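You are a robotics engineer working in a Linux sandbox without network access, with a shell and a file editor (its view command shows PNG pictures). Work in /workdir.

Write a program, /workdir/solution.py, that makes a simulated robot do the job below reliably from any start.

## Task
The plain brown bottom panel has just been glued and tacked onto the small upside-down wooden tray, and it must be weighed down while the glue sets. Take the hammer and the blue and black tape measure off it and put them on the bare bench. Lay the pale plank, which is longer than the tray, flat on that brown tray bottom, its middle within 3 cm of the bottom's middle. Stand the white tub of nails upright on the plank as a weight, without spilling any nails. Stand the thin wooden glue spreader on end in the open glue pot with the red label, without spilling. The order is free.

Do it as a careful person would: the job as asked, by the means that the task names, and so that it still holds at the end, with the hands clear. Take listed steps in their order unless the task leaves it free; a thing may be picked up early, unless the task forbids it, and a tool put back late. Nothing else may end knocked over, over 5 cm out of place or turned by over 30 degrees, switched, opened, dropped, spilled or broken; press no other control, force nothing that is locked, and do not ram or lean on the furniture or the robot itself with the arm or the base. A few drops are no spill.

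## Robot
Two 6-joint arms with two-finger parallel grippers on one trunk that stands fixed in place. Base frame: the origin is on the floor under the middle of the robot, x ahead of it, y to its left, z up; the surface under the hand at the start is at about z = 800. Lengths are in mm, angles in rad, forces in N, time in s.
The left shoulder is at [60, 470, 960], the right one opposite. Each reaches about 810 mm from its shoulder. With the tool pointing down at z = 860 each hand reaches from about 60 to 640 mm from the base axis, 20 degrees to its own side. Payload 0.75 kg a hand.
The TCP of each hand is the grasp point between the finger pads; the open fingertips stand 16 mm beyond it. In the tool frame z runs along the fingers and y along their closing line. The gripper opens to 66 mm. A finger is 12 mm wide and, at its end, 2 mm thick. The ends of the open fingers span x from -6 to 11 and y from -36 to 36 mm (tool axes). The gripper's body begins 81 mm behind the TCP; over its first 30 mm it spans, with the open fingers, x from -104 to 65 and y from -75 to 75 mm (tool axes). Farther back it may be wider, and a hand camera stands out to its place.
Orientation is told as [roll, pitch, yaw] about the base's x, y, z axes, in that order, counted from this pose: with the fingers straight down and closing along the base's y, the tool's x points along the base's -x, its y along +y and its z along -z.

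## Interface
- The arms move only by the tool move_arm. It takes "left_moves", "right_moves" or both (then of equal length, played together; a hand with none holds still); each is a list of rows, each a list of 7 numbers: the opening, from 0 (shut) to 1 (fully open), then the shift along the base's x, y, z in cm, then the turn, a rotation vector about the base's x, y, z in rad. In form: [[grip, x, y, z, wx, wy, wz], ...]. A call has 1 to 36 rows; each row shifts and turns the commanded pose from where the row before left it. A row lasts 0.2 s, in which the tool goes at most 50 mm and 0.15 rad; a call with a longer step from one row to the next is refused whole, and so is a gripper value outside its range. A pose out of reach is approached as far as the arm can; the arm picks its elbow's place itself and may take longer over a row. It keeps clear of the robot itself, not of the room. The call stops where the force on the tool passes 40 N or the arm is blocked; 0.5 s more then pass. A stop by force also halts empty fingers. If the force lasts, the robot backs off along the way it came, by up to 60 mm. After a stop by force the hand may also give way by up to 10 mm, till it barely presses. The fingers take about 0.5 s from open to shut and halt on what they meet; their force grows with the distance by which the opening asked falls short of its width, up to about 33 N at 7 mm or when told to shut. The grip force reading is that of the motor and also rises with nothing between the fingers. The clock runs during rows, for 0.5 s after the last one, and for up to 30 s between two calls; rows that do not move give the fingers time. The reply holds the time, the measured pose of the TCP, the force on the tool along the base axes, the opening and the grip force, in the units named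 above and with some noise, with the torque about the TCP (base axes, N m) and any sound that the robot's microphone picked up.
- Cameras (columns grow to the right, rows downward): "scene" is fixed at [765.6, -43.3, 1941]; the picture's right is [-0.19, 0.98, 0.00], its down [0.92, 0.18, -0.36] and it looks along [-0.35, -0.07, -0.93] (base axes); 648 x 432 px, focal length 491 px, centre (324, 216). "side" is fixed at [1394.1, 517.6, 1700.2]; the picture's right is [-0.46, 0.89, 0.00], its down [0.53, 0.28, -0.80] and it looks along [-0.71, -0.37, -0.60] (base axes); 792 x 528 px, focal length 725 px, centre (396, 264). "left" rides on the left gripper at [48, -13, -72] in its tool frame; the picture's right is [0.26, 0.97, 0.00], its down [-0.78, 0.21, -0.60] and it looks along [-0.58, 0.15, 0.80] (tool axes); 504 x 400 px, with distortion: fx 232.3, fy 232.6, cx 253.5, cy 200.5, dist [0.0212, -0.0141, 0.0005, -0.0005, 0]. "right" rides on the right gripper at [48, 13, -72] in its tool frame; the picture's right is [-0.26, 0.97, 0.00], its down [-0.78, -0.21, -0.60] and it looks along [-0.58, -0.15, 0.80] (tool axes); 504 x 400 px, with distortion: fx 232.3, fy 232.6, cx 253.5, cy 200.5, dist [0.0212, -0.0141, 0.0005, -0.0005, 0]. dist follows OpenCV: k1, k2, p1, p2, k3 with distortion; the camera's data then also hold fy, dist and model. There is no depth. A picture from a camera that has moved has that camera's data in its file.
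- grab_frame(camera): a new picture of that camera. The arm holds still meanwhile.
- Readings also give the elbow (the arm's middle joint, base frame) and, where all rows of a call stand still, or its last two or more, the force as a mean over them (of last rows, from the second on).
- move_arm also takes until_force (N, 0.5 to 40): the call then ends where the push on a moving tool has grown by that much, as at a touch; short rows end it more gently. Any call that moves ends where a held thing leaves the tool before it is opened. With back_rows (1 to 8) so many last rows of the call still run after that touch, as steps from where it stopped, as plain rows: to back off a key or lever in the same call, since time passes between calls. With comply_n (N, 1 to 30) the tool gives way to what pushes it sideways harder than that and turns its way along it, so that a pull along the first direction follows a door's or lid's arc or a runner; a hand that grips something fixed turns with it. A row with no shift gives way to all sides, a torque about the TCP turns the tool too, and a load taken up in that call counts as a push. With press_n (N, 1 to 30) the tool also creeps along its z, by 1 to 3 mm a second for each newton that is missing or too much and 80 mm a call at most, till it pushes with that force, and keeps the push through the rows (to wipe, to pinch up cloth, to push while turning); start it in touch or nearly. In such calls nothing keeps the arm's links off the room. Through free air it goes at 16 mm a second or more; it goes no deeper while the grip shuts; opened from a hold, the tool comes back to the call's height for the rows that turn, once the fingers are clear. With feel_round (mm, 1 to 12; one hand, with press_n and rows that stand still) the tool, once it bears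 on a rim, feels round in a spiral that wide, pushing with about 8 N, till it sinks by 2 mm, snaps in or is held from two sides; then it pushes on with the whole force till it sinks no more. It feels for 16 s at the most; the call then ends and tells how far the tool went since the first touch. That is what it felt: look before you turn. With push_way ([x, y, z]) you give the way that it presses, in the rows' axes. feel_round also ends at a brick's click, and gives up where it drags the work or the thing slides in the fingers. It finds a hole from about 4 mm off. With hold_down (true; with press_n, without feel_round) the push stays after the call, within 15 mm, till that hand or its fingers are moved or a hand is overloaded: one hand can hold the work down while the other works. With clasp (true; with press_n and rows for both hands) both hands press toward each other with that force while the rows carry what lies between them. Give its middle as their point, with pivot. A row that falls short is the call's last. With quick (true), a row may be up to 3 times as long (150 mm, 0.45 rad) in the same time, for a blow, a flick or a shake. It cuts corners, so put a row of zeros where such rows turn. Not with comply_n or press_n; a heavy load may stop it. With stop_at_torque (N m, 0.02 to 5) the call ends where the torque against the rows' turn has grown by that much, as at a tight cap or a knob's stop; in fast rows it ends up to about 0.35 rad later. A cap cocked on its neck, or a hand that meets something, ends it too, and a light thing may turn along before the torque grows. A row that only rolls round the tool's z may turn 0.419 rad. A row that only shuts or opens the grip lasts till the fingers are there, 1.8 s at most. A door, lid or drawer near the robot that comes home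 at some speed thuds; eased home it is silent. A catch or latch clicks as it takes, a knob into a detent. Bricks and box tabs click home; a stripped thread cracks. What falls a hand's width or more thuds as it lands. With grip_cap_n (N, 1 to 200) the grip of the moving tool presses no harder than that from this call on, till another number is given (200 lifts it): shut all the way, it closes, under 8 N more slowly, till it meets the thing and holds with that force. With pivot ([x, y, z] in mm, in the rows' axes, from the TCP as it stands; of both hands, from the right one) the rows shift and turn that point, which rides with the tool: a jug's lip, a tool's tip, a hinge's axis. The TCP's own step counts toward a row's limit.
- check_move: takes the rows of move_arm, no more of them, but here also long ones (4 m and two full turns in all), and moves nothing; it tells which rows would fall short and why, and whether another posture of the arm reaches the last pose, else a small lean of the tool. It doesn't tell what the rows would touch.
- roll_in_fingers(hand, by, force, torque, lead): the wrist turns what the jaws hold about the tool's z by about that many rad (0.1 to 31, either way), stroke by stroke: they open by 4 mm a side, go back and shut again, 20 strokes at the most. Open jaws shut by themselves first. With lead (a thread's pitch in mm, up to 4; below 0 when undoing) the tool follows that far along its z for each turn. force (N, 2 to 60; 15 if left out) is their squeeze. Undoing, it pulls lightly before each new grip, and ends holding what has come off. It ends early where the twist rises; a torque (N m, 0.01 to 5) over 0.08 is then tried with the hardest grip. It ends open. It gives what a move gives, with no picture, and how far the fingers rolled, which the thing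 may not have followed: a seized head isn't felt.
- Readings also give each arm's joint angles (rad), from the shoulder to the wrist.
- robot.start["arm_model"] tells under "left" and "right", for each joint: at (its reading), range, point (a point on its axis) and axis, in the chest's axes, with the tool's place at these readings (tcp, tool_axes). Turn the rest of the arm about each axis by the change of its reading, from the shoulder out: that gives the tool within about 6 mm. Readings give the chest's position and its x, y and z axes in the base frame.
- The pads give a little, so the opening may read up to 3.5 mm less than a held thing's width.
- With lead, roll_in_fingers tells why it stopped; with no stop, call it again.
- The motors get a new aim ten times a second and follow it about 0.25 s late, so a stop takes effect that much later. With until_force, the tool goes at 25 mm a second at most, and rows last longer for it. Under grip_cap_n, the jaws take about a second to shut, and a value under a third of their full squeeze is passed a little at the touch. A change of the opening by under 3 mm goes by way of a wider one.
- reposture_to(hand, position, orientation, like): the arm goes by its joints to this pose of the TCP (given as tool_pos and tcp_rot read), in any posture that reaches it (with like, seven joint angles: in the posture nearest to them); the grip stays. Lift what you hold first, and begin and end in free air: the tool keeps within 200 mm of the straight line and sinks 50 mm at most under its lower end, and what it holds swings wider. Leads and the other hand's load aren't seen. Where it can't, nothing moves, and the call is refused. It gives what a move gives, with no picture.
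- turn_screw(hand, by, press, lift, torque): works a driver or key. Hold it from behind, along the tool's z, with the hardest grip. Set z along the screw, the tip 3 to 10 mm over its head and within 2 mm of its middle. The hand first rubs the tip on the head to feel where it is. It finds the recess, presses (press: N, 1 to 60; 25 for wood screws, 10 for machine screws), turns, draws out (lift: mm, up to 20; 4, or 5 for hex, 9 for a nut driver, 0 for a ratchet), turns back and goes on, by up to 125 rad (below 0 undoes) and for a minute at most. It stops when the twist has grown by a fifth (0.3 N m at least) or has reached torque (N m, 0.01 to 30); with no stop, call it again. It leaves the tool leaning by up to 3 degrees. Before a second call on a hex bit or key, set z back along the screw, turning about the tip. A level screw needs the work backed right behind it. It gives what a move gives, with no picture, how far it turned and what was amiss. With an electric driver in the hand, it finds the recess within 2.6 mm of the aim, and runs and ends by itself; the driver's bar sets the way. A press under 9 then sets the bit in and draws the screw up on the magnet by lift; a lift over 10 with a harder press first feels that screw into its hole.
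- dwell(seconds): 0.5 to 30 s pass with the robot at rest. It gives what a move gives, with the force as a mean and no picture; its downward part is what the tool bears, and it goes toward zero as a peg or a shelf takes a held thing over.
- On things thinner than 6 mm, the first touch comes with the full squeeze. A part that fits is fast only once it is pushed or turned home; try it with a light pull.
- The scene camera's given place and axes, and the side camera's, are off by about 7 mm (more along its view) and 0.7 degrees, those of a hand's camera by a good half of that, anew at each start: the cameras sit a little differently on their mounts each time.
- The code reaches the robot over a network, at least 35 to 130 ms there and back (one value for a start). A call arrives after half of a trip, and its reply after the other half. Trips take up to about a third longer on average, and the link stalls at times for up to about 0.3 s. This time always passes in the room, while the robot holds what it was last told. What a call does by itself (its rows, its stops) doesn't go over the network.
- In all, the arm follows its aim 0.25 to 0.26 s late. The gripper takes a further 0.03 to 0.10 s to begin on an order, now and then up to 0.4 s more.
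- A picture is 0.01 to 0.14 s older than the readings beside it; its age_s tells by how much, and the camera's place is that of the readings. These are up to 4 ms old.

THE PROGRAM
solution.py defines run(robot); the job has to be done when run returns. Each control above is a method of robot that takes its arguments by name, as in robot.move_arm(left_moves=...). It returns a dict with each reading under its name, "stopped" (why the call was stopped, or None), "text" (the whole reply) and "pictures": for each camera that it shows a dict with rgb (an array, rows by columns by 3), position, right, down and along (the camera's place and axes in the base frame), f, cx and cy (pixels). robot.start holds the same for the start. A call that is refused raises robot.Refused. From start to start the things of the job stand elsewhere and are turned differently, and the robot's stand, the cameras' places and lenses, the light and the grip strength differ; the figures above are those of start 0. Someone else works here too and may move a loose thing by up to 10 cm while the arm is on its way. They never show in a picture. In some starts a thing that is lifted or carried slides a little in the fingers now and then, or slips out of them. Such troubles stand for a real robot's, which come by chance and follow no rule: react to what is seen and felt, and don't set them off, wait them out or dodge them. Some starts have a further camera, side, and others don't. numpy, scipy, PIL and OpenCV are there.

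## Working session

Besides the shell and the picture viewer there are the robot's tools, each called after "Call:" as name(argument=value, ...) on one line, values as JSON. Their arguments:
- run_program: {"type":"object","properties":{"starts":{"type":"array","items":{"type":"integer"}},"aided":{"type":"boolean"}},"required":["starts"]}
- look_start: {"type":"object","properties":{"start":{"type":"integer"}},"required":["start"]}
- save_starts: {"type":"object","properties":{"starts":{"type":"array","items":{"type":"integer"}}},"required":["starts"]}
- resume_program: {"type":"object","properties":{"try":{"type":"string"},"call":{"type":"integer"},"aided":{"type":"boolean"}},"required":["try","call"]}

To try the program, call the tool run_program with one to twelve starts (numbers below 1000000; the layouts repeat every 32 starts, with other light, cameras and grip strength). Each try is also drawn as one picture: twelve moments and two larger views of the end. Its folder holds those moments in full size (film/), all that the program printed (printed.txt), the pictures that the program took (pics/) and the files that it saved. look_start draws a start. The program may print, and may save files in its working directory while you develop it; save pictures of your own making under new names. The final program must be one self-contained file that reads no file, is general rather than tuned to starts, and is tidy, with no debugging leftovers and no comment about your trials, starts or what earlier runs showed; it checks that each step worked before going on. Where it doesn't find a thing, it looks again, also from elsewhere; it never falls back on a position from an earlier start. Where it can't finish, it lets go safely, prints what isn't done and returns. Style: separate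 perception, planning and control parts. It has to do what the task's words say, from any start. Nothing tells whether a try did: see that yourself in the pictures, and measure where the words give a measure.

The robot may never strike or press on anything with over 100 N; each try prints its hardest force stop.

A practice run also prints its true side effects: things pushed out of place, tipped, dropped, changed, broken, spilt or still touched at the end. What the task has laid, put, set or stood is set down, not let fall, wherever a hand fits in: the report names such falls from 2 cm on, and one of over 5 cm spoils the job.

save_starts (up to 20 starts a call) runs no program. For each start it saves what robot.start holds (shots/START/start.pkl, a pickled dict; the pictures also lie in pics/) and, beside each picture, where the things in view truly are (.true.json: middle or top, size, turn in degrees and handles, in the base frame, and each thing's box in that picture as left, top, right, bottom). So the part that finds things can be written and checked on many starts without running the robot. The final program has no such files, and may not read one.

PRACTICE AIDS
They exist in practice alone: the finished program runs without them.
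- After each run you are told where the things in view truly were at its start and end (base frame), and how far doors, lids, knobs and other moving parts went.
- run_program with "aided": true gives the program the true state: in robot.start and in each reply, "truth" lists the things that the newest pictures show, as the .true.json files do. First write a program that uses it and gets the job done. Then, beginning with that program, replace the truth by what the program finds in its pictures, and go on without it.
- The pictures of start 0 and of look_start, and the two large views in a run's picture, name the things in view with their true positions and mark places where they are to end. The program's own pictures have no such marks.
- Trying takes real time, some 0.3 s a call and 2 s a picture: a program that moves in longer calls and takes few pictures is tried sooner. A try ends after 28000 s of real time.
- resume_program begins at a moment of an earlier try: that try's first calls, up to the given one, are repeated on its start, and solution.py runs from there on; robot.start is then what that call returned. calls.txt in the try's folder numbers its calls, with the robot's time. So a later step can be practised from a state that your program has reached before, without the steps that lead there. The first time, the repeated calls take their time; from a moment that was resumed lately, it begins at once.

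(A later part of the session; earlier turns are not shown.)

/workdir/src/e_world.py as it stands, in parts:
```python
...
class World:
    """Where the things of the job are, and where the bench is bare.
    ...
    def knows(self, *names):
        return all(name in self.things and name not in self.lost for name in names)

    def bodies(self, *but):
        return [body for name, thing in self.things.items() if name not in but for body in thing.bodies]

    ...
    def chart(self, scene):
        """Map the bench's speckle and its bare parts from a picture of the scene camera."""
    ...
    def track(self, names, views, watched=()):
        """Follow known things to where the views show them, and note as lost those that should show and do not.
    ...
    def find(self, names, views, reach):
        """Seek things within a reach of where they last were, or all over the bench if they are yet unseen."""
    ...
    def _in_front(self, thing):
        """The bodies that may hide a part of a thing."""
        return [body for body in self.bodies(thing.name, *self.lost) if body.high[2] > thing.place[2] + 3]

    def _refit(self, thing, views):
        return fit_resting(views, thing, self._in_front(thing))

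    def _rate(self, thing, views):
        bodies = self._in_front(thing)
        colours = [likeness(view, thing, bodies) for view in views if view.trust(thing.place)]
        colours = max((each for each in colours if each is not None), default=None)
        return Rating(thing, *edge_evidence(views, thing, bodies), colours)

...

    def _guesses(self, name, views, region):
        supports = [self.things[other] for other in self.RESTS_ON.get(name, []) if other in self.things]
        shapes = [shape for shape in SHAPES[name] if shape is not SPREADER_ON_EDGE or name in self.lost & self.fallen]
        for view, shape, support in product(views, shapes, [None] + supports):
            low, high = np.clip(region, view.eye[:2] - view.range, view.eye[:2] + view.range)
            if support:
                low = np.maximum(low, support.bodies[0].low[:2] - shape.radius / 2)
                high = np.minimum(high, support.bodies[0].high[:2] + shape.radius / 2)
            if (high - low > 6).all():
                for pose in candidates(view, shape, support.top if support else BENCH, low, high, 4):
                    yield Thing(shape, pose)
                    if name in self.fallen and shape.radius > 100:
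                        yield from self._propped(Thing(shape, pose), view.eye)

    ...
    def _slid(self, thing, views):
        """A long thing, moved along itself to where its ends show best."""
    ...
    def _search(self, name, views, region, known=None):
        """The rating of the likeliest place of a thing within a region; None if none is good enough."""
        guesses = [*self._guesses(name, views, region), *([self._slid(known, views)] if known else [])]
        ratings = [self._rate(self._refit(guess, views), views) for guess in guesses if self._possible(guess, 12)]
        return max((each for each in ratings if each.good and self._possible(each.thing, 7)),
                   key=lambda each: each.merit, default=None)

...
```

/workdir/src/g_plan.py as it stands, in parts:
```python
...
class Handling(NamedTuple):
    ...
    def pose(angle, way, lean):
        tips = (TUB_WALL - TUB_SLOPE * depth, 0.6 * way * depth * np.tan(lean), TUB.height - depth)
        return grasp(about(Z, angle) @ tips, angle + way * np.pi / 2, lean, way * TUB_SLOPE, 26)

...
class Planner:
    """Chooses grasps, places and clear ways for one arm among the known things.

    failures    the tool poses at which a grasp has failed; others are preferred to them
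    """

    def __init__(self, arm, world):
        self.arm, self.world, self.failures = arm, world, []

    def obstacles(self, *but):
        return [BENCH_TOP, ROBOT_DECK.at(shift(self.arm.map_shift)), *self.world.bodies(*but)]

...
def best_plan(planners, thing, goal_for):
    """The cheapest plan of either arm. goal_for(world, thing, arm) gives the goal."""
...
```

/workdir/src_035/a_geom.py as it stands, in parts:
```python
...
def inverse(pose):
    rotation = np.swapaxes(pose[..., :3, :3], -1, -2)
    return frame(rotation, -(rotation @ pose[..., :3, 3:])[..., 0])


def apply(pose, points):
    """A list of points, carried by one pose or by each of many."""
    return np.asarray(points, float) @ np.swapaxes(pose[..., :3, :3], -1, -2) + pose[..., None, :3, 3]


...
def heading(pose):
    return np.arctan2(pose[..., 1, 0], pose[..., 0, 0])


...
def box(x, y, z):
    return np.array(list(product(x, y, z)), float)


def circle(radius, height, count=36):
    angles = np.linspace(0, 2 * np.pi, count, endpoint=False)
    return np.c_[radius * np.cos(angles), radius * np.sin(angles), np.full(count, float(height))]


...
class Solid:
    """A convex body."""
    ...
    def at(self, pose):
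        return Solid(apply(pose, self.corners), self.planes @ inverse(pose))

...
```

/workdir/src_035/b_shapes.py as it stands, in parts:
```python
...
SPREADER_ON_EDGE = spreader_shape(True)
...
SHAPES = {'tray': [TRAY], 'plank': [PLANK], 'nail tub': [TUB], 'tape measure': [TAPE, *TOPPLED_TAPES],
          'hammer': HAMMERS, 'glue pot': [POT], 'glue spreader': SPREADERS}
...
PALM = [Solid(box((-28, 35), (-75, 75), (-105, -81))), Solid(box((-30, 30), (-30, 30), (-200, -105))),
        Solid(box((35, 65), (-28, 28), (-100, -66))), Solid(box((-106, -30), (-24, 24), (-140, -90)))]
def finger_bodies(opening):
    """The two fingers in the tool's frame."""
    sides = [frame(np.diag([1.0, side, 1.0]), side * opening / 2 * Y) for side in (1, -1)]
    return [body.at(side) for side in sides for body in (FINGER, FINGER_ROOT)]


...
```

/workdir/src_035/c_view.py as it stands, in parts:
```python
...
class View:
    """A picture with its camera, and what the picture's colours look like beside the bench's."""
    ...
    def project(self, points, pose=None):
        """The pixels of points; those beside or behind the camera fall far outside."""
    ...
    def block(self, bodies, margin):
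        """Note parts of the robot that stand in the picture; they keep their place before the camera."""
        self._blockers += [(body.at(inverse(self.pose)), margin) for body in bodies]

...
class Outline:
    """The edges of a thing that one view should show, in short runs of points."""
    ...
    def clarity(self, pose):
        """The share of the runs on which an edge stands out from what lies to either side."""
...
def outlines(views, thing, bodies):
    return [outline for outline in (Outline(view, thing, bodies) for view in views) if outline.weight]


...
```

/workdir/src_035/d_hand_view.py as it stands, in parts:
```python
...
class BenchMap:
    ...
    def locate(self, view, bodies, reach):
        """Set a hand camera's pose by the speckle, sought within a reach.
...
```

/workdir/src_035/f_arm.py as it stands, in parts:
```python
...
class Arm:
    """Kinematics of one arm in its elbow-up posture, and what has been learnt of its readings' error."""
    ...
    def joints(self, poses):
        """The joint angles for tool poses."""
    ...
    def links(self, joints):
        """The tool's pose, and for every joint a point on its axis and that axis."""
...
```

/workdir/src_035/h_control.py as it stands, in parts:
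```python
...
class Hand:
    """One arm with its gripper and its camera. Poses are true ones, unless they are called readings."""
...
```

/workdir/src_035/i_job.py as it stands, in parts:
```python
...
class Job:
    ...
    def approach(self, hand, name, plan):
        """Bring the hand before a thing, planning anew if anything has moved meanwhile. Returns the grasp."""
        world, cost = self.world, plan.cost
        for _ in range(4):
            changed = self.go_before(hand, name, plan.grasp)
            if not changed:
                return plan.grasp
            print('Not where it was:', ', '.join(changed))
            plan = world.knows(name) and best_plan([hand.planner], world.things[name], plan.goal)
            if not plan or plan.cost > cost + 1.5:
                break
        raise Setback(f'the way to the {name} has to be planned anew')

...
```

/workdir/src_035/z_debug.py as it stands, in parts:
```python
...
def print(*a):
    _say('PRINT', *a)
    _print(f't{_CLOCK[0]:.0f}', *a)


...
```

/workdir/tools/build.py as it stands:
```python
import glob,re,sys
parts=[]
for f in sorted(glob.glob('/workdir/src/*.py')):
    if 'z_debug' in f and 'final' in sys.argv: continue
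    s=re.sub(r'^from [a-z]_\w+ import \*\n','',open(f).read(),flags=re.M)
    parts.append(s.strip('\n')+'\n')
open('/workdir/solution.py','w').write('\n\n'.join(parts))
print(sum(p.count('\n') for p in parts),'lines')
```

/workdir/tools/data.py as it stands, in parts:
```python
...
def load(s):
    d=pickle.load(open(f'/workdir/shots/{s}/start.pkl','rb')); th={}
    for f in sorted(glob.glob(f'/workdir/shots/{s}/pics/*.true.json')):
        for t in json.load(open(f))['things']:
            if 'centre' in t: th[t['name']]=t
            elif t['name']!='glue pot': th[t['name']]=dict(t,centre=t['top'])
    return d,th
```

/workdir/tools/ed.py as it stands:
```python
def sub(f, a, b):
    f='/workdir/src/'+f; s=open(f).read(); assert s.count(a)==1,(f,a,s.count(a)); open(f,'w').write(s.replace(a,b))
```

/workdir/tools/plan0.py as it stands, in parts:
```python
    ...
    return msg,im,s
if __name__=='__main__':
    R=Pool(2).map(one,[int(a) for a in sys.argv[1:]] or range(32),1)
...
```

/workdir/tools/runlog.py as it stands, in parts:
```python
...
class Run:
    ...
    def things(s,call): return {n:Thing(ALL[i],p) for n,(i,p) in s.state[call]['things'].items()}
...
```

View /workdir/runs/039_start60925/film.png

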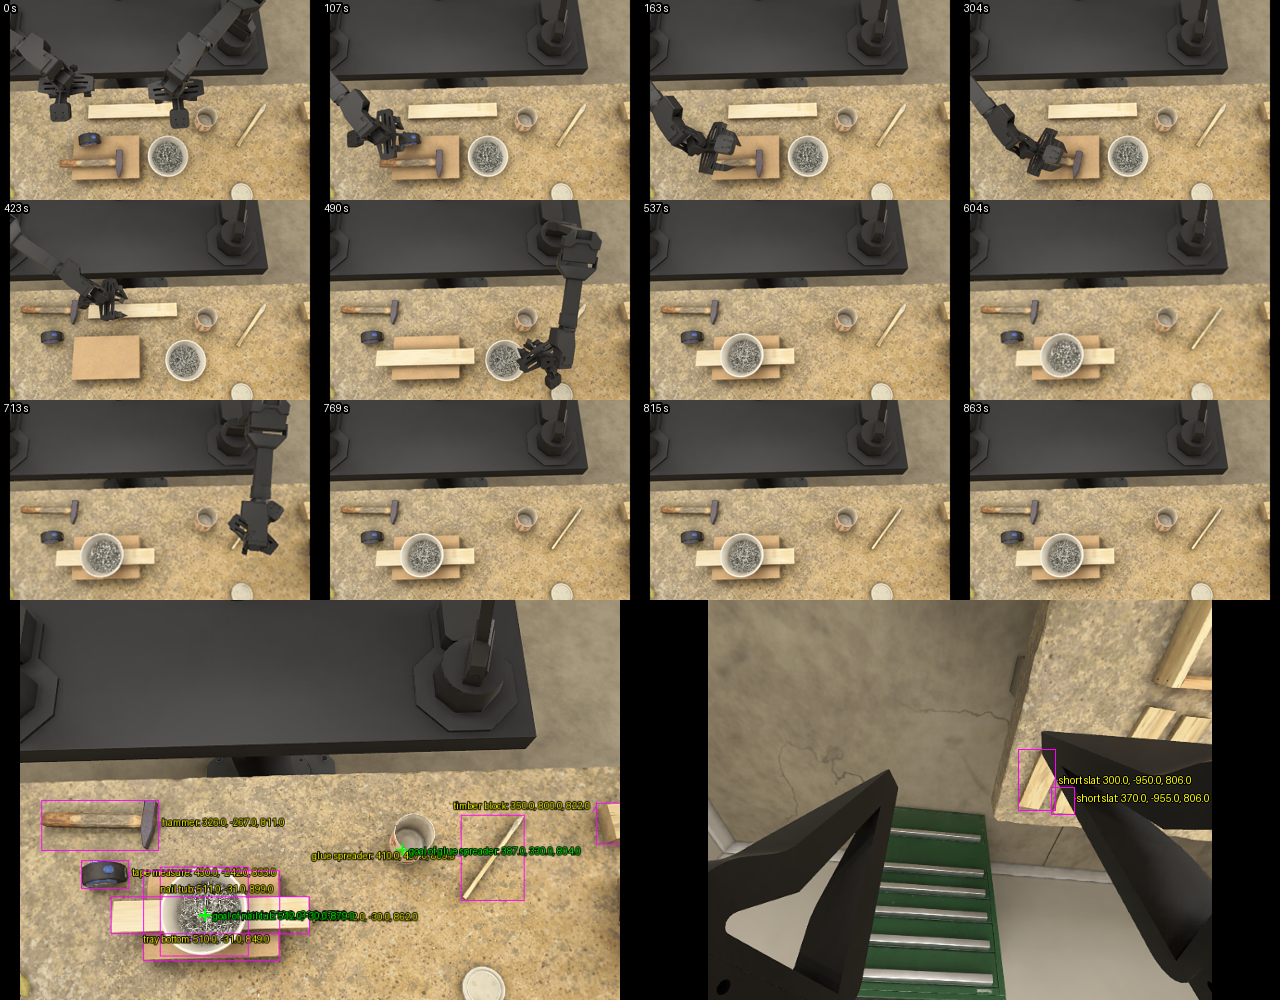

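```bash
cd /workdir && cp -r src src_037 && python3 tools/build.py && ls tools
```

```text
2106 lines
alarms.py
build.py
close0.py
crops.py
data.py
dbg.sh
det0.py
det1.py
drop_head.py
ed.py
ends.py
feat0.py
fing.py
fing2.py
fing3.py
fric0.py
fric1.py
fric2.py
gp1.py
halfturn.py
ham0.py
hyp0.py
hyp1.py
hyp2.py
inpot0.py
junk0.py
junk1.py
junk2.py
junk3.py
junk4.py
lag.py
meas.py
meas2.py
meas3.py
mont.py
over.py
plan0.py
ratchet_mk.py
reg0.py
reg1.py
resume_head.py
roommap.py
runlog.py
shp0.py
slack.py
slides.py
slips.py
stretch.py
summ.py
summ2.py
swing0.py
swing1.py
track1.py
world0.py
```

Call:
run_program(starts=[60925], aided=true)

```text
start 60925: the program ran to its end; ended at 588 s after 329 calls; force stops 0; side effects: none; picture: runs/040_start60925/film.png
truly, at the start (base frame, mm): tape measure middle [452.0, -87.0, 885.0], turned 99.0 degrees; concrete bench top [930.0, 60.0, 800.0], turned 90.0 degrees; hammer middle [535.0, -79.0, 863.0], turned 90.0 degrees; plank middle [332.0, 60.0, 810.0], turned 90.0 degrees; tray bottom middle [510.0, -31.0, 849.0], turned 90.0 degrees; nail tub middle [512.0, 190.0, 827.0], turned -93.0 degrees; glue spreader middle [398.0, 519.0, 805.0], turned -38.0 degrees; glue pot top [387.0, 330.0, 804.0], turned -118.0 degrees; glue pot middle [387.0, 330.0, 858.0], turned -118.0 degrees; tray frame middle [510.0, -31.0, 823.0], turned 90.0 degrees; glue pot lid middle [650.0, 450.0, 805.0], turned 90.0 degrees
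truly, at the end (base frame, mm): tape measure middle [430.0, -242.0, 833.0], turned 100.0 degrees; concrete bench top [930.0, 60.0, 800.0], turned 90.0 degrees; hammer middle [328.0, -263.0, 811.0], turned 96.0 degrees; plank middle [511.0, -32.0, 862.0], turned 90.0 degrees; tray bottom middle [510.0, -31.0, 849.0], turned 90.0 degrees; nail tub middle [511.0, -31.0, 899.0], turned -49.0 degrees; glue spreader middle [393.0, 347.0, 897.0], turned 73.0 degrees; glue pot top [387.0, 330.0, 804.0], turned -118.0 degrees; timber block middle [350.0, 800.0, 822.0], turned 95.0 degrees; short slat middle [300.0, -950.0, 806.0], turned 86.0 degrees; sanding block middle [310.0, -570.0, 815.0], turned 98.0 degrees; short slat middle [370.0, -955.0, 806.0], turned 93.0 degrees
t426 Setback: the glue spreader slipped out of the fingers
t489 Setback: the glue spreader slipped out of the fingers
t587 cpu 136 calls 330
```

```bash
cd /workdir && cp solution_037.py.bak solution.py && cat tools/resume_head.py; ls runs/039_start60925/pics/*.png | xargs -n1 basename | tr '\n' ' ' | cut -c1-3000; cat runs/039_start60925/pics/316_left.json; cat runs/039_start60925/pics/317_scene.json; python3 - <<'E'
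import cv2,numpy as np
d='/workdir/runs/039_start60925/pics/'
a=[cv2.imread(d+f) for f in ('316_left.png','317_scene.png','321_scene.png','323_left.png')]
a=[cv2.resize(x,(int(x.shape[1]*520/x.shape[0]),520)) for x in a]
cv2.imwrite('/workdir/view/f.png',np.vstack([np.hstack(a[:2]),np.hstack(a[:1:-1])]))
E
```

```text
def _resumed_job(robot, folder):
    now = robot.start
    first = pickle.load(open(f'/workdir/runs/{folder}/log.pkl', 'rb'))[0][0][2]
    for p in first['pictures'].values():
        p['rgb'] = np.zeros((8, 8, 3), np.uint8)
    robot.start = first
    job = Job(robot)
    job.rig.readings = now
    return job
000_left.png 000_right.png 000_scene.png 000_side.png 009_scene.png 012_left.png 014_left.png 018_right.png 021_right.png 027_right.png 028_scene.png 030_right.png 031_scene.png 034_right.png 035_scene.png 040_right.png 041_scene.png 048_right.png 049_scene.png 067_scene.png 071_right.png 072_scene.png 075_right.png 076_scene.png 080_right.png 081_scene.png 085_right.png 086_scene.png 098_scene.png 100_left.png 104_left.png 107_right.png 110_right.png 115_right.png 116_scene.png 118_right.png 119_scene.png 123_right.png 124_scene.png 128_right.png 129_scene.png 137_right.png 138_scene.png 155_scene.png 157_left.png 158_scene.png 160_left.png 161_scene.png 166_left.png 167_scene.png 171_left.png 172_scene.png 178_left.png 179_scene.png 194_scene.png 196_right.png 197_scene.png 200_right.png 201_scene.png 205_right.png 206_scene.png 210_right.png 211_scene.png 217_right.png 218_scene.png 235_scene.png 237_left.png 238_scene.png 240_left.png 241_scene.png 244_left.png 245_scene.png 249_left.png 250_scene.png 257_left.png 258_scene.png 277_scene.png 280_left.png 281_scene.png 283_left.png 284_scene.png 287_left.png 288_scene.png 292_left.png 293_scene.png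 295_left.png 302_scene.png 304_left.png 307_left.png 310_right.png 312_right.png 316_left.png 317_scene.png 321_scene.png 323_left.png 325_left.png 328_right.png 330_right.png 334_left.png 335_scene.png 339_scene.png 341_left.png 343_left.png 346_right.png 348_right.png 352_left.png 353_scene.png 357_scene.png 359_left.png 361_left.png 364_right.png 366_right.png 370_left.png 371_scene.png 375_scene.png 377_left.png 380_left.png 383_right.png 385_right.png 388_left.png 389_scene.png 393_scene.png 395_left.png 397_left.png 400_right.png 402_right.png 405_left.png 406_scene.png 410_scene.png 
{"position": [513.9, 416.4, 1001.2], "right": [-0.4827, -0.874, -0.0561], "down": [-0.5053, 0.2255, 0.833], "along": [-0.7154, 0.4304, -0.5504], "f": 232.3, "cx": 253.5, "cy": 200.5, "fy": 232.6, "dist": [0.0212, -0.0141, 0.0005, -0.0005, 0], "model": "radial", "age_s": 0.131}{"position": [613.3, 167.7, 1848.0], "right": [0.02, 0.9998, 0.0], "down": [0.9534, -0.019, -0.3011], "along": [-0.3011, 0.006, -0.9536], "f": 593.5, "cx": 324.0, "cy": 216.0, "age_s": 0.122}
```

View /workdir/view/f.png

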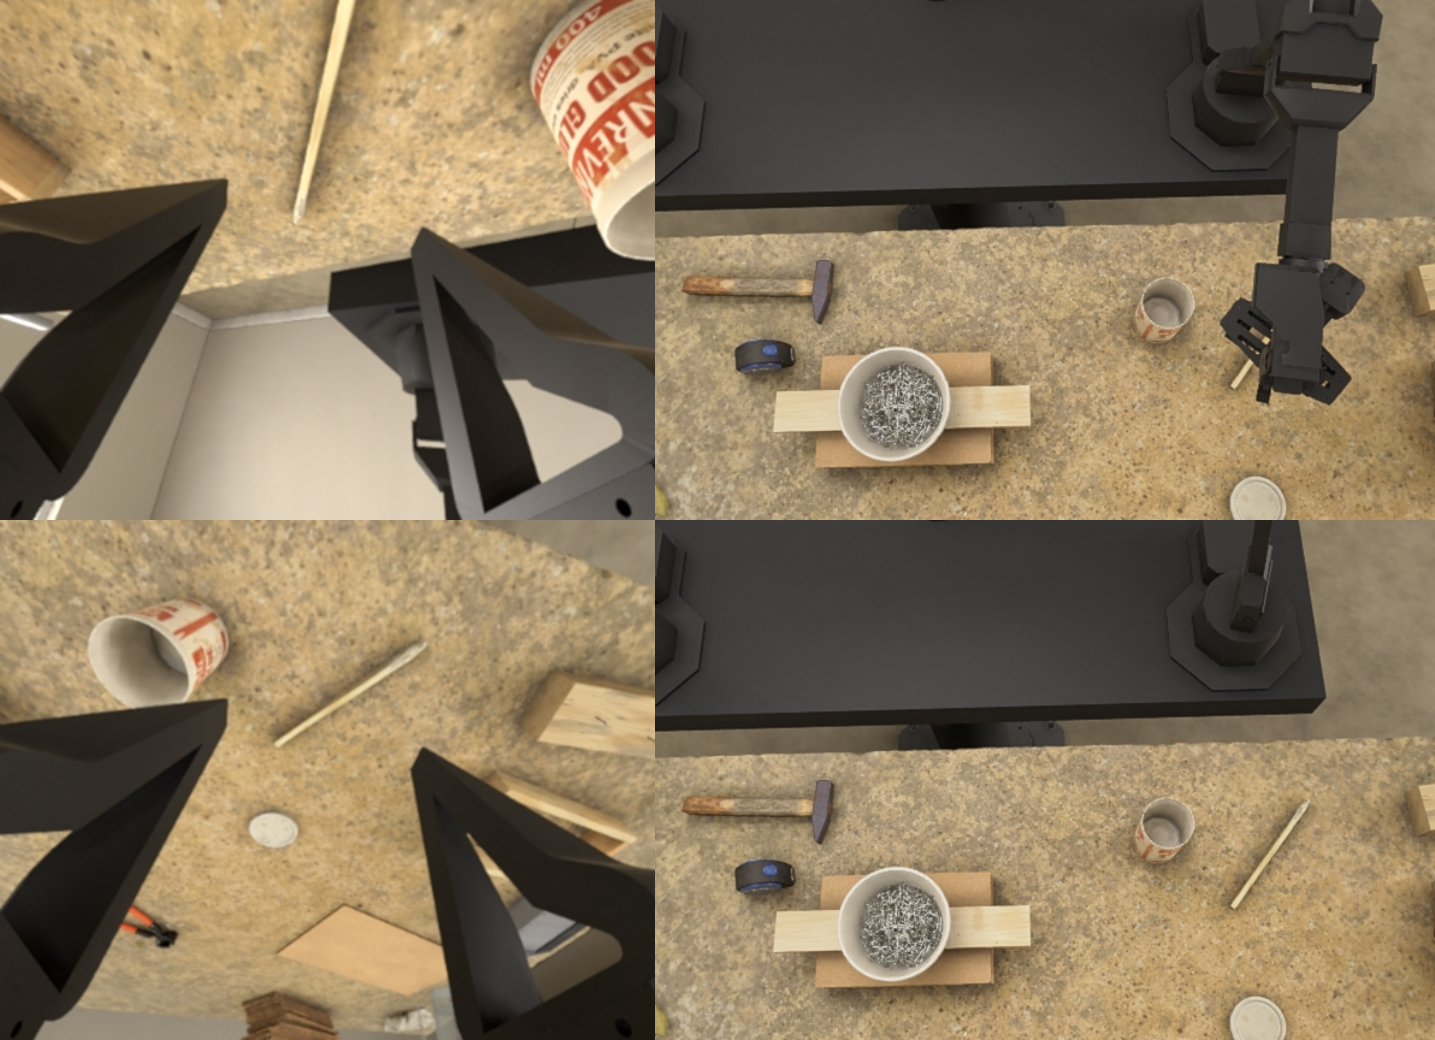

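```bash
cd /workdir/tools && export OMP_NUM_THREADS=1 && cat > edge0.py <<'E'
from runlog import *
import json
r=Run('040_start60925'); st=r.log[0][2]
d='/workdir/runs/039_start60925/pics/'
def pic(n):
    p=json.load(open(d+n+'.json')); p['rgb']=cv2.imread(d+n+'.png')[...,::-1]; return View(p)
w=World(); last=max(r.state); w.things=r.things(last)
before=[c for c in r.state if r.state[c]['camera']=='scene'][1]
w.things['glue spreader']=r.things(before)['glue spreader']
sc=pic('302_scene'); w.track(SHAPES,[sc],SHAPES); w.lost.add('glue spreader'); w.fallen.add('glue spreader'); w.chart(sc)
mount=[s['mount'] for s in r.states if s['camera']=='left'][-1]
arm=Arm(st,'left')
def hand(n):
    v=pic(n); ok=w.map.locate(v,w.bodies(),60); tool=v.pose@inverse(mount)
    v.block([b.at(tool) for b in finger_bodies(66)],2); v.range=550; print(n,'located',ok is not None); return v,tool
def show(tag,t,views):
    R=w._rate(t,views); print(tag,'edge' if t.shape is SPREADER_ON_EDGE else 'flat',t.middle.round(),np.degrees(heading(t.pose)).round(1),'edges %.2f w %.2f col %s surplus %.2f'%(R.edges,R.weight,R.colours,R.surplus),[(round(o.clarity(t.pose),2),round(o.weight,2)) for o in outlines(views,t,w._in_front(t))])
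def draw(v,t,k=2):
    im=cv2.resize(v.rgb[...,::-1].copy(),None,fx=k,fy=k)
    for p in Outline(v,t,[]).points.reshape(-1,3): cv2.circle(im,tuple(((v.project(apply(t.pose,[p]))[0]+.5)*k).astype(int)),1,(255,0,0),-1)
    return im
if __name__=='__main__':
    n='glue spreader'
    w.find([n],[sc],220); show('scene',w.things[n],[sc]); print(w.lost)
    V=[sc]+[hand(x)[0] for x in ('304_left','307_left')]
    w.find([n],V,220); show('tour',w.things[n],V); t0=w.things[n]
    h,tool=hand('316_left'); s2=pic('317_scene')
    H=Hand.__new__(Hand); j=arm.links(arm.joints(tool))[1]; cube=box(*[(-32,32)]*3)
    s2.block([Solid(np.r_[a+cube,b+cube]) for a,b in (j[1:3],j[2:4])]+[b.at(tool) for b in PALM+finger_bodies(66)],10)
    show('known',t0,[h,s2]); show('refit',w._refit(t0,[h,s2]),[h,s2])
    w.track([n],[h,s2],[n]); show('tracked',w.things[n],[h,s2]); print(w.lost)
    cv2.imwrite('/workdir/view/f.png',np.hstack([draw(h,t0,3)[:700,400:1100],draw(V[1],t0,3)[:700,500:1200]]))
E
python3 edge0.py
```

```text
scene edge [403. 508. 808.] 140.4 edges 0.98 w 1.00 col 0.9996207 surplus 0.63 [(np.float32(0.98), np.float64(1.0))]
set()
304_left located True
307_left located True
tour flat [405. 503. 804.] 140.1 edges 0.51 w 2.61 col 0.8642325 surplus 0.10 [(np.float32(0.53), np.float64(1.0)), (np.float32(0.51), np.float64(1.0)), (np.float32(0.5), np.float64(0.61))]
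316_left located True
known flat [405. 503. 804.] 140.1 edges 0.27 w 0.75 col 1.0283499 surplus -0.06 [(np.float32(0.27), np.float64(0.75))]
refit flat [413. 504. 804.] 139.3 edges 0.49 w 0.75 col 0.16770725 surplus -0.27 [(np.float32(0.49), np.float64(0.75))]
tracked flat [405. 503. 804.] 140.1 edges 0.27 w 0.75 col 1.0283499 surplus -0.06 [(np.float32(0.27), np.float64(0.75))]
{'glue spreader'}
```

View /workdir/view/f.png

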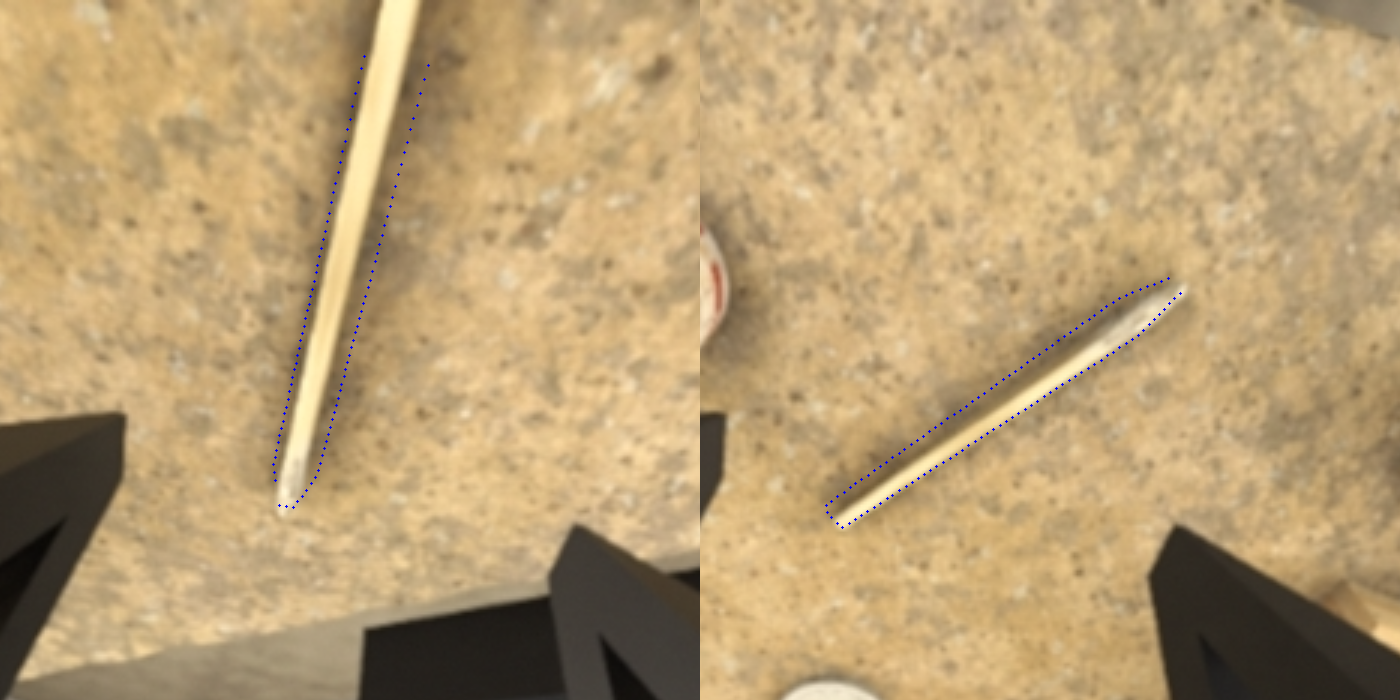

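```bash
cd /workdir/tools && export OMP_NUM_THREADS=1 && python3 - <<'E'
from ed import sub
sub('e_world.py',"""    def _guesses(self, name, views, region):
        supports = [self.things[other] for other in self.RESTS_ON.get(name, []) if other in self.things]
        shapes = [shape for shape in SHAPES[name] if shape is not SPREADER_ON_EDGE or name in self.lost & self.fallen]
        for view""","""    def _shapes(self, name, sought):
        \"\"\"The ways in which a thing may lie. The spreader gets onto its edge only by a fall.\"\"\"
        last = self.things.get(name)
        on_edge = (sought and name in self.fallen) or (last and last.shape is SPREADER_ON_EDGE)
        return [shape for shape in SHAPES[name] if on_edge or shape is not SPREADER_ON_EDGE]

    def _guesses(self, name, shapes, views, region):
        supports = [self.things[other] for other in self.RESTS_ON.get(name, []) if other in self.things]
        for view""")
sub('e_world.py',"""        guesses = [*self._guesses(name, views, region), *([self._slid(known, views)] if known else [])]
""","""        guesses = list(self._guesses(name, self._shapes(name, sought=not known), views, region))
        guesses += [self._slid(known, views)] if known else []
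""")
sub('i_job.py',"""            plan = world.knows(name) and best_plan([hand.planner], world.things[name], plan.goal)
            if not plan""","""            if not world.knows(name):
                hand.planner.failures.append(world.things[name].pose @ plan.grasp)
                break
            plan = best_plan([hand.planner], world.things[name], plan.goal)
            if not plan""")
sub('g_plan.py',"the tool poses at which a grasp has failed; others are preferred to them","the tool poses of grasps that were given up; others are preferred to them")
E
python3 edge0.py; cat drop_head.py | head -60; grep -l "ON_EDGE\|on edge" -r /workdir/runs/*/debug.txt 2>/dev/null | head; grep -h -A12 "spreader slipped" /workdir/runs/0[1-4]*/debug.txt | grep -c find; grep -H "find \['glue spre \[.* 808\.\]" /workdir/runs/*/debug.txt | cut -c1-140
```

```text
scene edge [403. 508. 808.] 140.4 edges 0.98 w 1.00 col 0.9996207 surplus 0.63 [(np.float32(0.98), np.float64(1.0))]
set()
304_left located True
307_left located True
tour edge [405. 507. 808.] 140.5 edges 0.91 w 2.59 col 1.0153227 surplus 0.57 [(np.float32(0.99), np.float64(1.0)), (np.float32(0.86), np.float64(1.0)), (np.float32(0.87), np.float64(0.59))]
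316_left located True
known edge [405. 507. 808.] 140.5 edges 0.98 w 0.79 col 1.0387616 surplus 0.65 [(np.float32(0.98), np.float64(0.79))]
refit edge [406. 505. 808.] 140.5 edges 1.00 w 0.79 col 1.1300917 surplus 0.72 [(np.float32(1.0), np.float64(0.79))]
tracked edge [406. 505. 808.] 140.5 edges 1.00 w 0.79 col 1.1300917 surplus 0.72 [(np.float32(1.0), np.float64(0.79))]
set()


# forced drops: the fingers open in the middle of a carry
_plain_send = Hand.send
_DROP = {}


def _dropping_send(hand, steps):
    steps = np.array(steps, float)
    name = hand.load and hand.load.name
    if name in _NAMES and name not in _DROP and length(steps[:, :2].sum(0)) > 60:
        random = np.random.default_rng(int(abs(hand.rig.robot.start['left_tool_pos'][0]) * 10) + len(name))
        world, load = hand.world, hand.load
        poses = [hand.pose]
        for step in steps:
            poses.append(moved(poses[-1], step))
        share = []
        for pose in poses[1:]:
            t = Thing(load.shape, pose @ load.pose)
            over = t.skin[:, 2] - world.gaps_below(t) > BENCH + 5
            middle = apply(t.pose, [(load.shape.balance, 0, 0)])
            share.append(over.any() and not world.things['tray'].covers(middle)[0])
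        rows = np.nonzero(share)[0]
        row = random.choice(rows) if len(rows) else random.integers(len(steps) // 4, max(len(steps) * 3 // 4, 1))
        _DROP[name] = row
        grip = hand.grip
        rows = [[1.0 if i > row else 0.0, *map(float, s[:3] / 10), *map(float, s[3:])] for i, s in enumerate(steps[:row + 1])]
        hand.rig.robot.move_arm(**{f'{hand.side}_moves': (rows + [[1.0, 0, 0, 0, 0, 0, 0]] * 4 + [[0.0, 0, 0, 0, 0, 0, 0]] * 3)[-36:]})
        print('FORCED DROP', name, row, len(steps))
        steps = np.zeros((2, 6))
    _plain_send(hand, steps)


Hand.send = _dropping_send
21
/workdir/runs/031_start191/debug.txt:[247 t418] find ['glue spre [421. 437. 808.] 40']
/workdir/runs/033_start30313/debug.txt:[261 t502] find ['glue spre [382. 572. 808.] -81']
/workdir/runs/033_start30313/debug.txt:[288 t591] find ['glue spre [381. 573. 808.] -81']
/workdir/runs/034_start30577/debug.txt:[203 t417] find ['glue spre [360. 457. 808.] -148']
/workdir/runs/040_start60925/debug.txt:[277 t499] find ['glue spre [378. 527. 808.] 145']
```

```bash
cd /workdir && md5sum solution.py solution_037.py.bak && diff -r src src_037 ; ls; ls tools; wc -l src/*
```

```text
fd4642800854cd07743aa930b011a6c7  solution.py
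fd4642800854cd07743aa930b011a6c7  solution_037.py.bak
diff -r src/e_world.py src_037/e_world.py
187,193c187
<     def _shapes(self, name, sought):
<         """The ways in which a thing may lie. The spreader gets onto its edge only by a fall."""
<         last = self.things.get(name)
<         on_edge = (sought and name in self.fallen) or (last and last.shape is SPREADER_ON_EDGE)
<         return [shape for shape in SHAPES[name] if on_edge or shape is not SPREADER_ON_EDGE]
< 
<     def _guesses(self, name, shapes, views, region):
---
>     def _guesses(self, name, views, region):
194a189
>         shapes = [shape for shape in SHAPES[name] if shape is not SPREADER_ON_EDGE or name in self.lost & self.fallen]
235,236c230
<         guesses = list(self._guesses(name, self._shapes(name, sought=not known), views, region))
<         guesses += [self._slid(known, views)] if known else []
---
>         guesses = [*self._guesses(name, views, region), *([self._slid(known, views)] if known else [])]
diff -r src/g_plan.py src_037/g_plan.py
255c255
<     failures    the tool poses of grasps that were given up; others are preferred to them
---
>     failures    the tool poses at which a grasp has failed; others are preferred to them
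diff -r src/i_job.py src_037/i_job.py
128,131c128
<             if not world.knows(name):
<                 hand.planner.failures.append(world.things[name].pose @ plan.grasp)
<                 break
<             plan = best_plan([hand.planner], world.things[name], plan.goal)
---
>             plan = world.knows(name) and best_plan([hand.planner], world.things[name], plan.goal)
pics
runs
shots
solution.py
solution_032.py.bak
solution_037.py.bak
src
src_020
src_030
src_035
src_037
start0
tools
view
alarms.py
build.py
close0.py
crops.py
data.py
dbg.sh
det0.py
det1.py
drop_head.py
ed.py
edge0.py
ends.py
feat0.py
fing.py
fing2.py
fing3.py
fric0.py
fric1.py
fric2.py
gp1.py
halfturn.py
ham0.py
hyp0.py
hyp1.py
hyp2.py
inpot0.py
junk0.py
junk1.py
junk2.py
junk3.py
junk4.py
lag.py
meas.py
meas2.py
meas3.py
mont.py
over.py
plan0.py
ratchet_mk.py
reg0.py
reg1.py
resume_head.py
roommap.py
runlog.py
shp0.py
slack.py
slides.py
slips.py
stretch.py
summ.py
summ2.py
swing0.py
swing1.py
track1.py
world0.py
   192 src/a_geom.py
   167 src/b_shapes.py
   310 src/c_view.py
   127 src/d_hand_view.py
   248 src/e_world.py
   116 src/f_arm.py
   420 src/g_plan.py
   222 src/h_control.py
   226 src/i_job.py
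   113 src/z_debug.py
  2141 total
```

```bash
cd /workdir && cat tools/resume_head.py; cat tools/build.py; cat tools/dbg.sh; cat src/z_debug.py
```

```text
def _resumed_job(robot, folder):
    now = robot.start
    first = pickle.load(open(f'/workdir/runs/{folder}/log.pkl', 'rb'))[0][0][2]
    for p in first['pictures'].values():
        p['rgb'] = np.zeros((8, 8, 3), np.uint8)
    robot.start = first
    job = Job(robot)
    job.rig.readings = now
    return job
import glob,re,sys
parts=[]
for f in sorted(glob.glob('/workdir/src/*.py')):
    if 'z_debug' in f and 'final' in sys.argv: continue
    s=re.sub(r'^from [a-z]_\w+ import \*\n','',open(f).read(),flags=re.M)
    parts.append(s.strip('\n')+'\n')
open('/workdir/solution.py','w').write('\n\n'.join(parts))
print(sum(p.count('\n') for p in parts),'lines')
#!/bin/bash
# dbg.sh RUN from to [all]
f=/workdir/runs/$1/debug.txt
awk -v a=${2:-0} -v b=${3:-99999} '{n=substr($1,2)+0; if(n>=a&&n<=b) print}' $f | if [ -z "$4" ]; then grep -v "  send\|  settled\|  learn\|locate FAILED\|  mount\|track lost \[\]"; else cat; fi | sed 's/  */ /g' | cut -c1-${W:-220}


# ---------------- development only ----------------
import os, pickle, time, traceback
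np.set_printoptions(suppress=True, linewidth=200, precision=1)
_LOG, _STATES, _LINES = [], [], []
_CLOCK = [0.0]
_ALL = [shape for shapes in SHAPES.values() for shape in shapes] + [SPREADER_IN_POT]


def _slim(reply):
    reply = dict(reply)
    reply['pictures'] = {k: {a: b for a, b in v.items() if a != 'rgb'} for k, v in reply.get('pictures', {}).items()}
    return reply


class _Recorder:
    def __init__(self, robot):
        self._robot, self.start, self.Refused = robot, robot.start, robot.Refused
        _LOG.append(('start', {}, _slim(robot.start)))

    def __getattr__(self, name):
        def call(**kw):
            reply = getattr(self._robot, name)(**kw)
            _LOG.append((name, kw, _slim(reply)))
            _CLOCK[0] = reply.get('time_s', _CLOCK[0])
            if reply.get('stopped'):
                _say('STOPPED', reply['stopped'], '|', reply['text'][:300].replace('\n', ' '))
            for line in reply.get('text', '').split('\n'):
                if 'sound' in line or 'heard' in line or 'thud' in line:
                    _say('SOUND', line)
            return reply
        return call


def _say(*a):
    _LINES.append(f'[{len(_LOG) - 1} t{_CLOCK[0]:.0f}] ' + ' '.join(map(str, a)))


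_print = print


def print(*a):
    _say('PRINT', *a)
    _print(f't{_CLOCK[0]:.0f}', *a)


def _six(d):
    return np.r_[d[:3], np.degrees(d[3:])]


def _wrap(owner, name, after):
    inner = getattr(owner, name) if owner else globals()[name]

    def outer(*a, **k):
        result = inner(*a, **k)
        after(result, *a, **k)
        return result
    setattr(owner, name, outer) if owner else globals().__setitem__(name, outer)


def _truth(name):
    for _, _, reply in _LOG[::-1]:
        if 'truth' in reply:
            for t in reply['truth']:
                if t['name'] == name and 'centre' in t:
                    return f"TRUE {t['centre']} yaw {t['yaw']} tilt {t.get('tilt')} z {t.get('foot_top_z')}"
            break
    return ''


def _place(t):
    return f'{t.name[:9]} {apply(t.pose, [t.shape.middle])[0].round()} {np.degrees(heading(t.pose)):.0f}'


def _state(view, world, hand=None):
    _STATES.append(dict(
        call=len(_LOG) - 1, camera=hand.side if hand else 'scene', pose=view.pose, range=view.range,
        blockers=[(b.corners, b.planes, m) for b, m in view._blockers],
        things={n: (_ALL.index(t.shape), t.pose) for n, t in world.things.items()},
        **(dict(mount=hand.mount, opening=hand.opening, load=hand.load and (_ALL.index(hand.load.shape), hand.load.pose)) if hand else {})))
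    if hand and hand.load:
        t = world.things[hand.load.name]
        _say('HELD', _place(t), 'tilt', round(np.degrees(np.arccos(np.clip(t.pose[2, 2], -1, 1))), 1), _truth(t.name), 'open', hand.opening)


_wrap(Hand, 'look', lambda v, h: _state(v, h.world, h))
_wrap(Rig, 'scene', lambda v, rig: _state(v, rig.world))
_wrap(Hand, 'send', lambda r, h, steps: _say('   send', h.side[0], len(steps), _six(np.sum(steps, 0)), '->', h.pose[:3, 3], 'F', h.read('contact_force'), 'open', h.opening))
_wrap(Arm, 'learn', lambda r, arm, reading, true, cov: _say('  learn', arm.side[0], _six(difference(reading, true)), 'left over', _six(difference(arm.true(reading), true))))
_wrap(BenchMap, 'locate', lambda r, *a: r is None and _say('  locate FAILED'))
_wrap(None, 'locate_mount', lambda r, v, m, o: _say('  mount', None if r is None else _six(difference(m, r))))
_wrap(World, 'find', lambda r, w, names, views, *a: names and _say('find', [_place(w.things[n]) if w.knows(n) else n + ' MISSING' for n in names]))
_wrap(World, 'track', lambda r, w, names, views, *a: _say('track lost', list(w.lost), [_place(t) for t in w.things.values()]))
_wrap(None, 'plan_step', lambda r, p, t, g: _say('PLAN', t.name, g.__name__, r and (r.side, float(round(r.cost, 1)), 'tips', apply(r.grasp, [FINGERTIPS])[0], 'z', r.grasp[:3, 2] * 10, 'direct', r.goal is g)))
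_wrap(Hand, 'take', lambda r, h, t, g: _say('TAKEN', t.name, 'open', h.opening, 'grip', h.read('grasp_force')))
_wrap(None, 'change', lambda r, *a: _say('change', round(r, 2)))
_wrap(None, 'has_swung', lambda r, *a: _say('swung', r))
_wrap(Hand, 'settle', lambda r, h, pose, tol, *a: _say('  settled', tol, round(h.miss(pose), 1)))
_wrap(Hand, 'lower', lambda r, h, pose: _say('LOWERED', _six(difference(pose, h.pose)), _place(h.world.things[h.load.name])))
_run = run


def run(robot):
    try:
        _run(_Recorder(robot))
    except Exception:
        traceback.print_exc()
        _say(traceback.format_exc())
    print('cpu', round(time.process_time()), 'calls', len(_LOG))
    if 'REPLAY' not in os.environ:
        pickle.dump((_LOG, _STATES), open('log.pkl', 'wb'))
        open('debug.txt', 'w').write('\n'.join(_LINES) + '\n')
```

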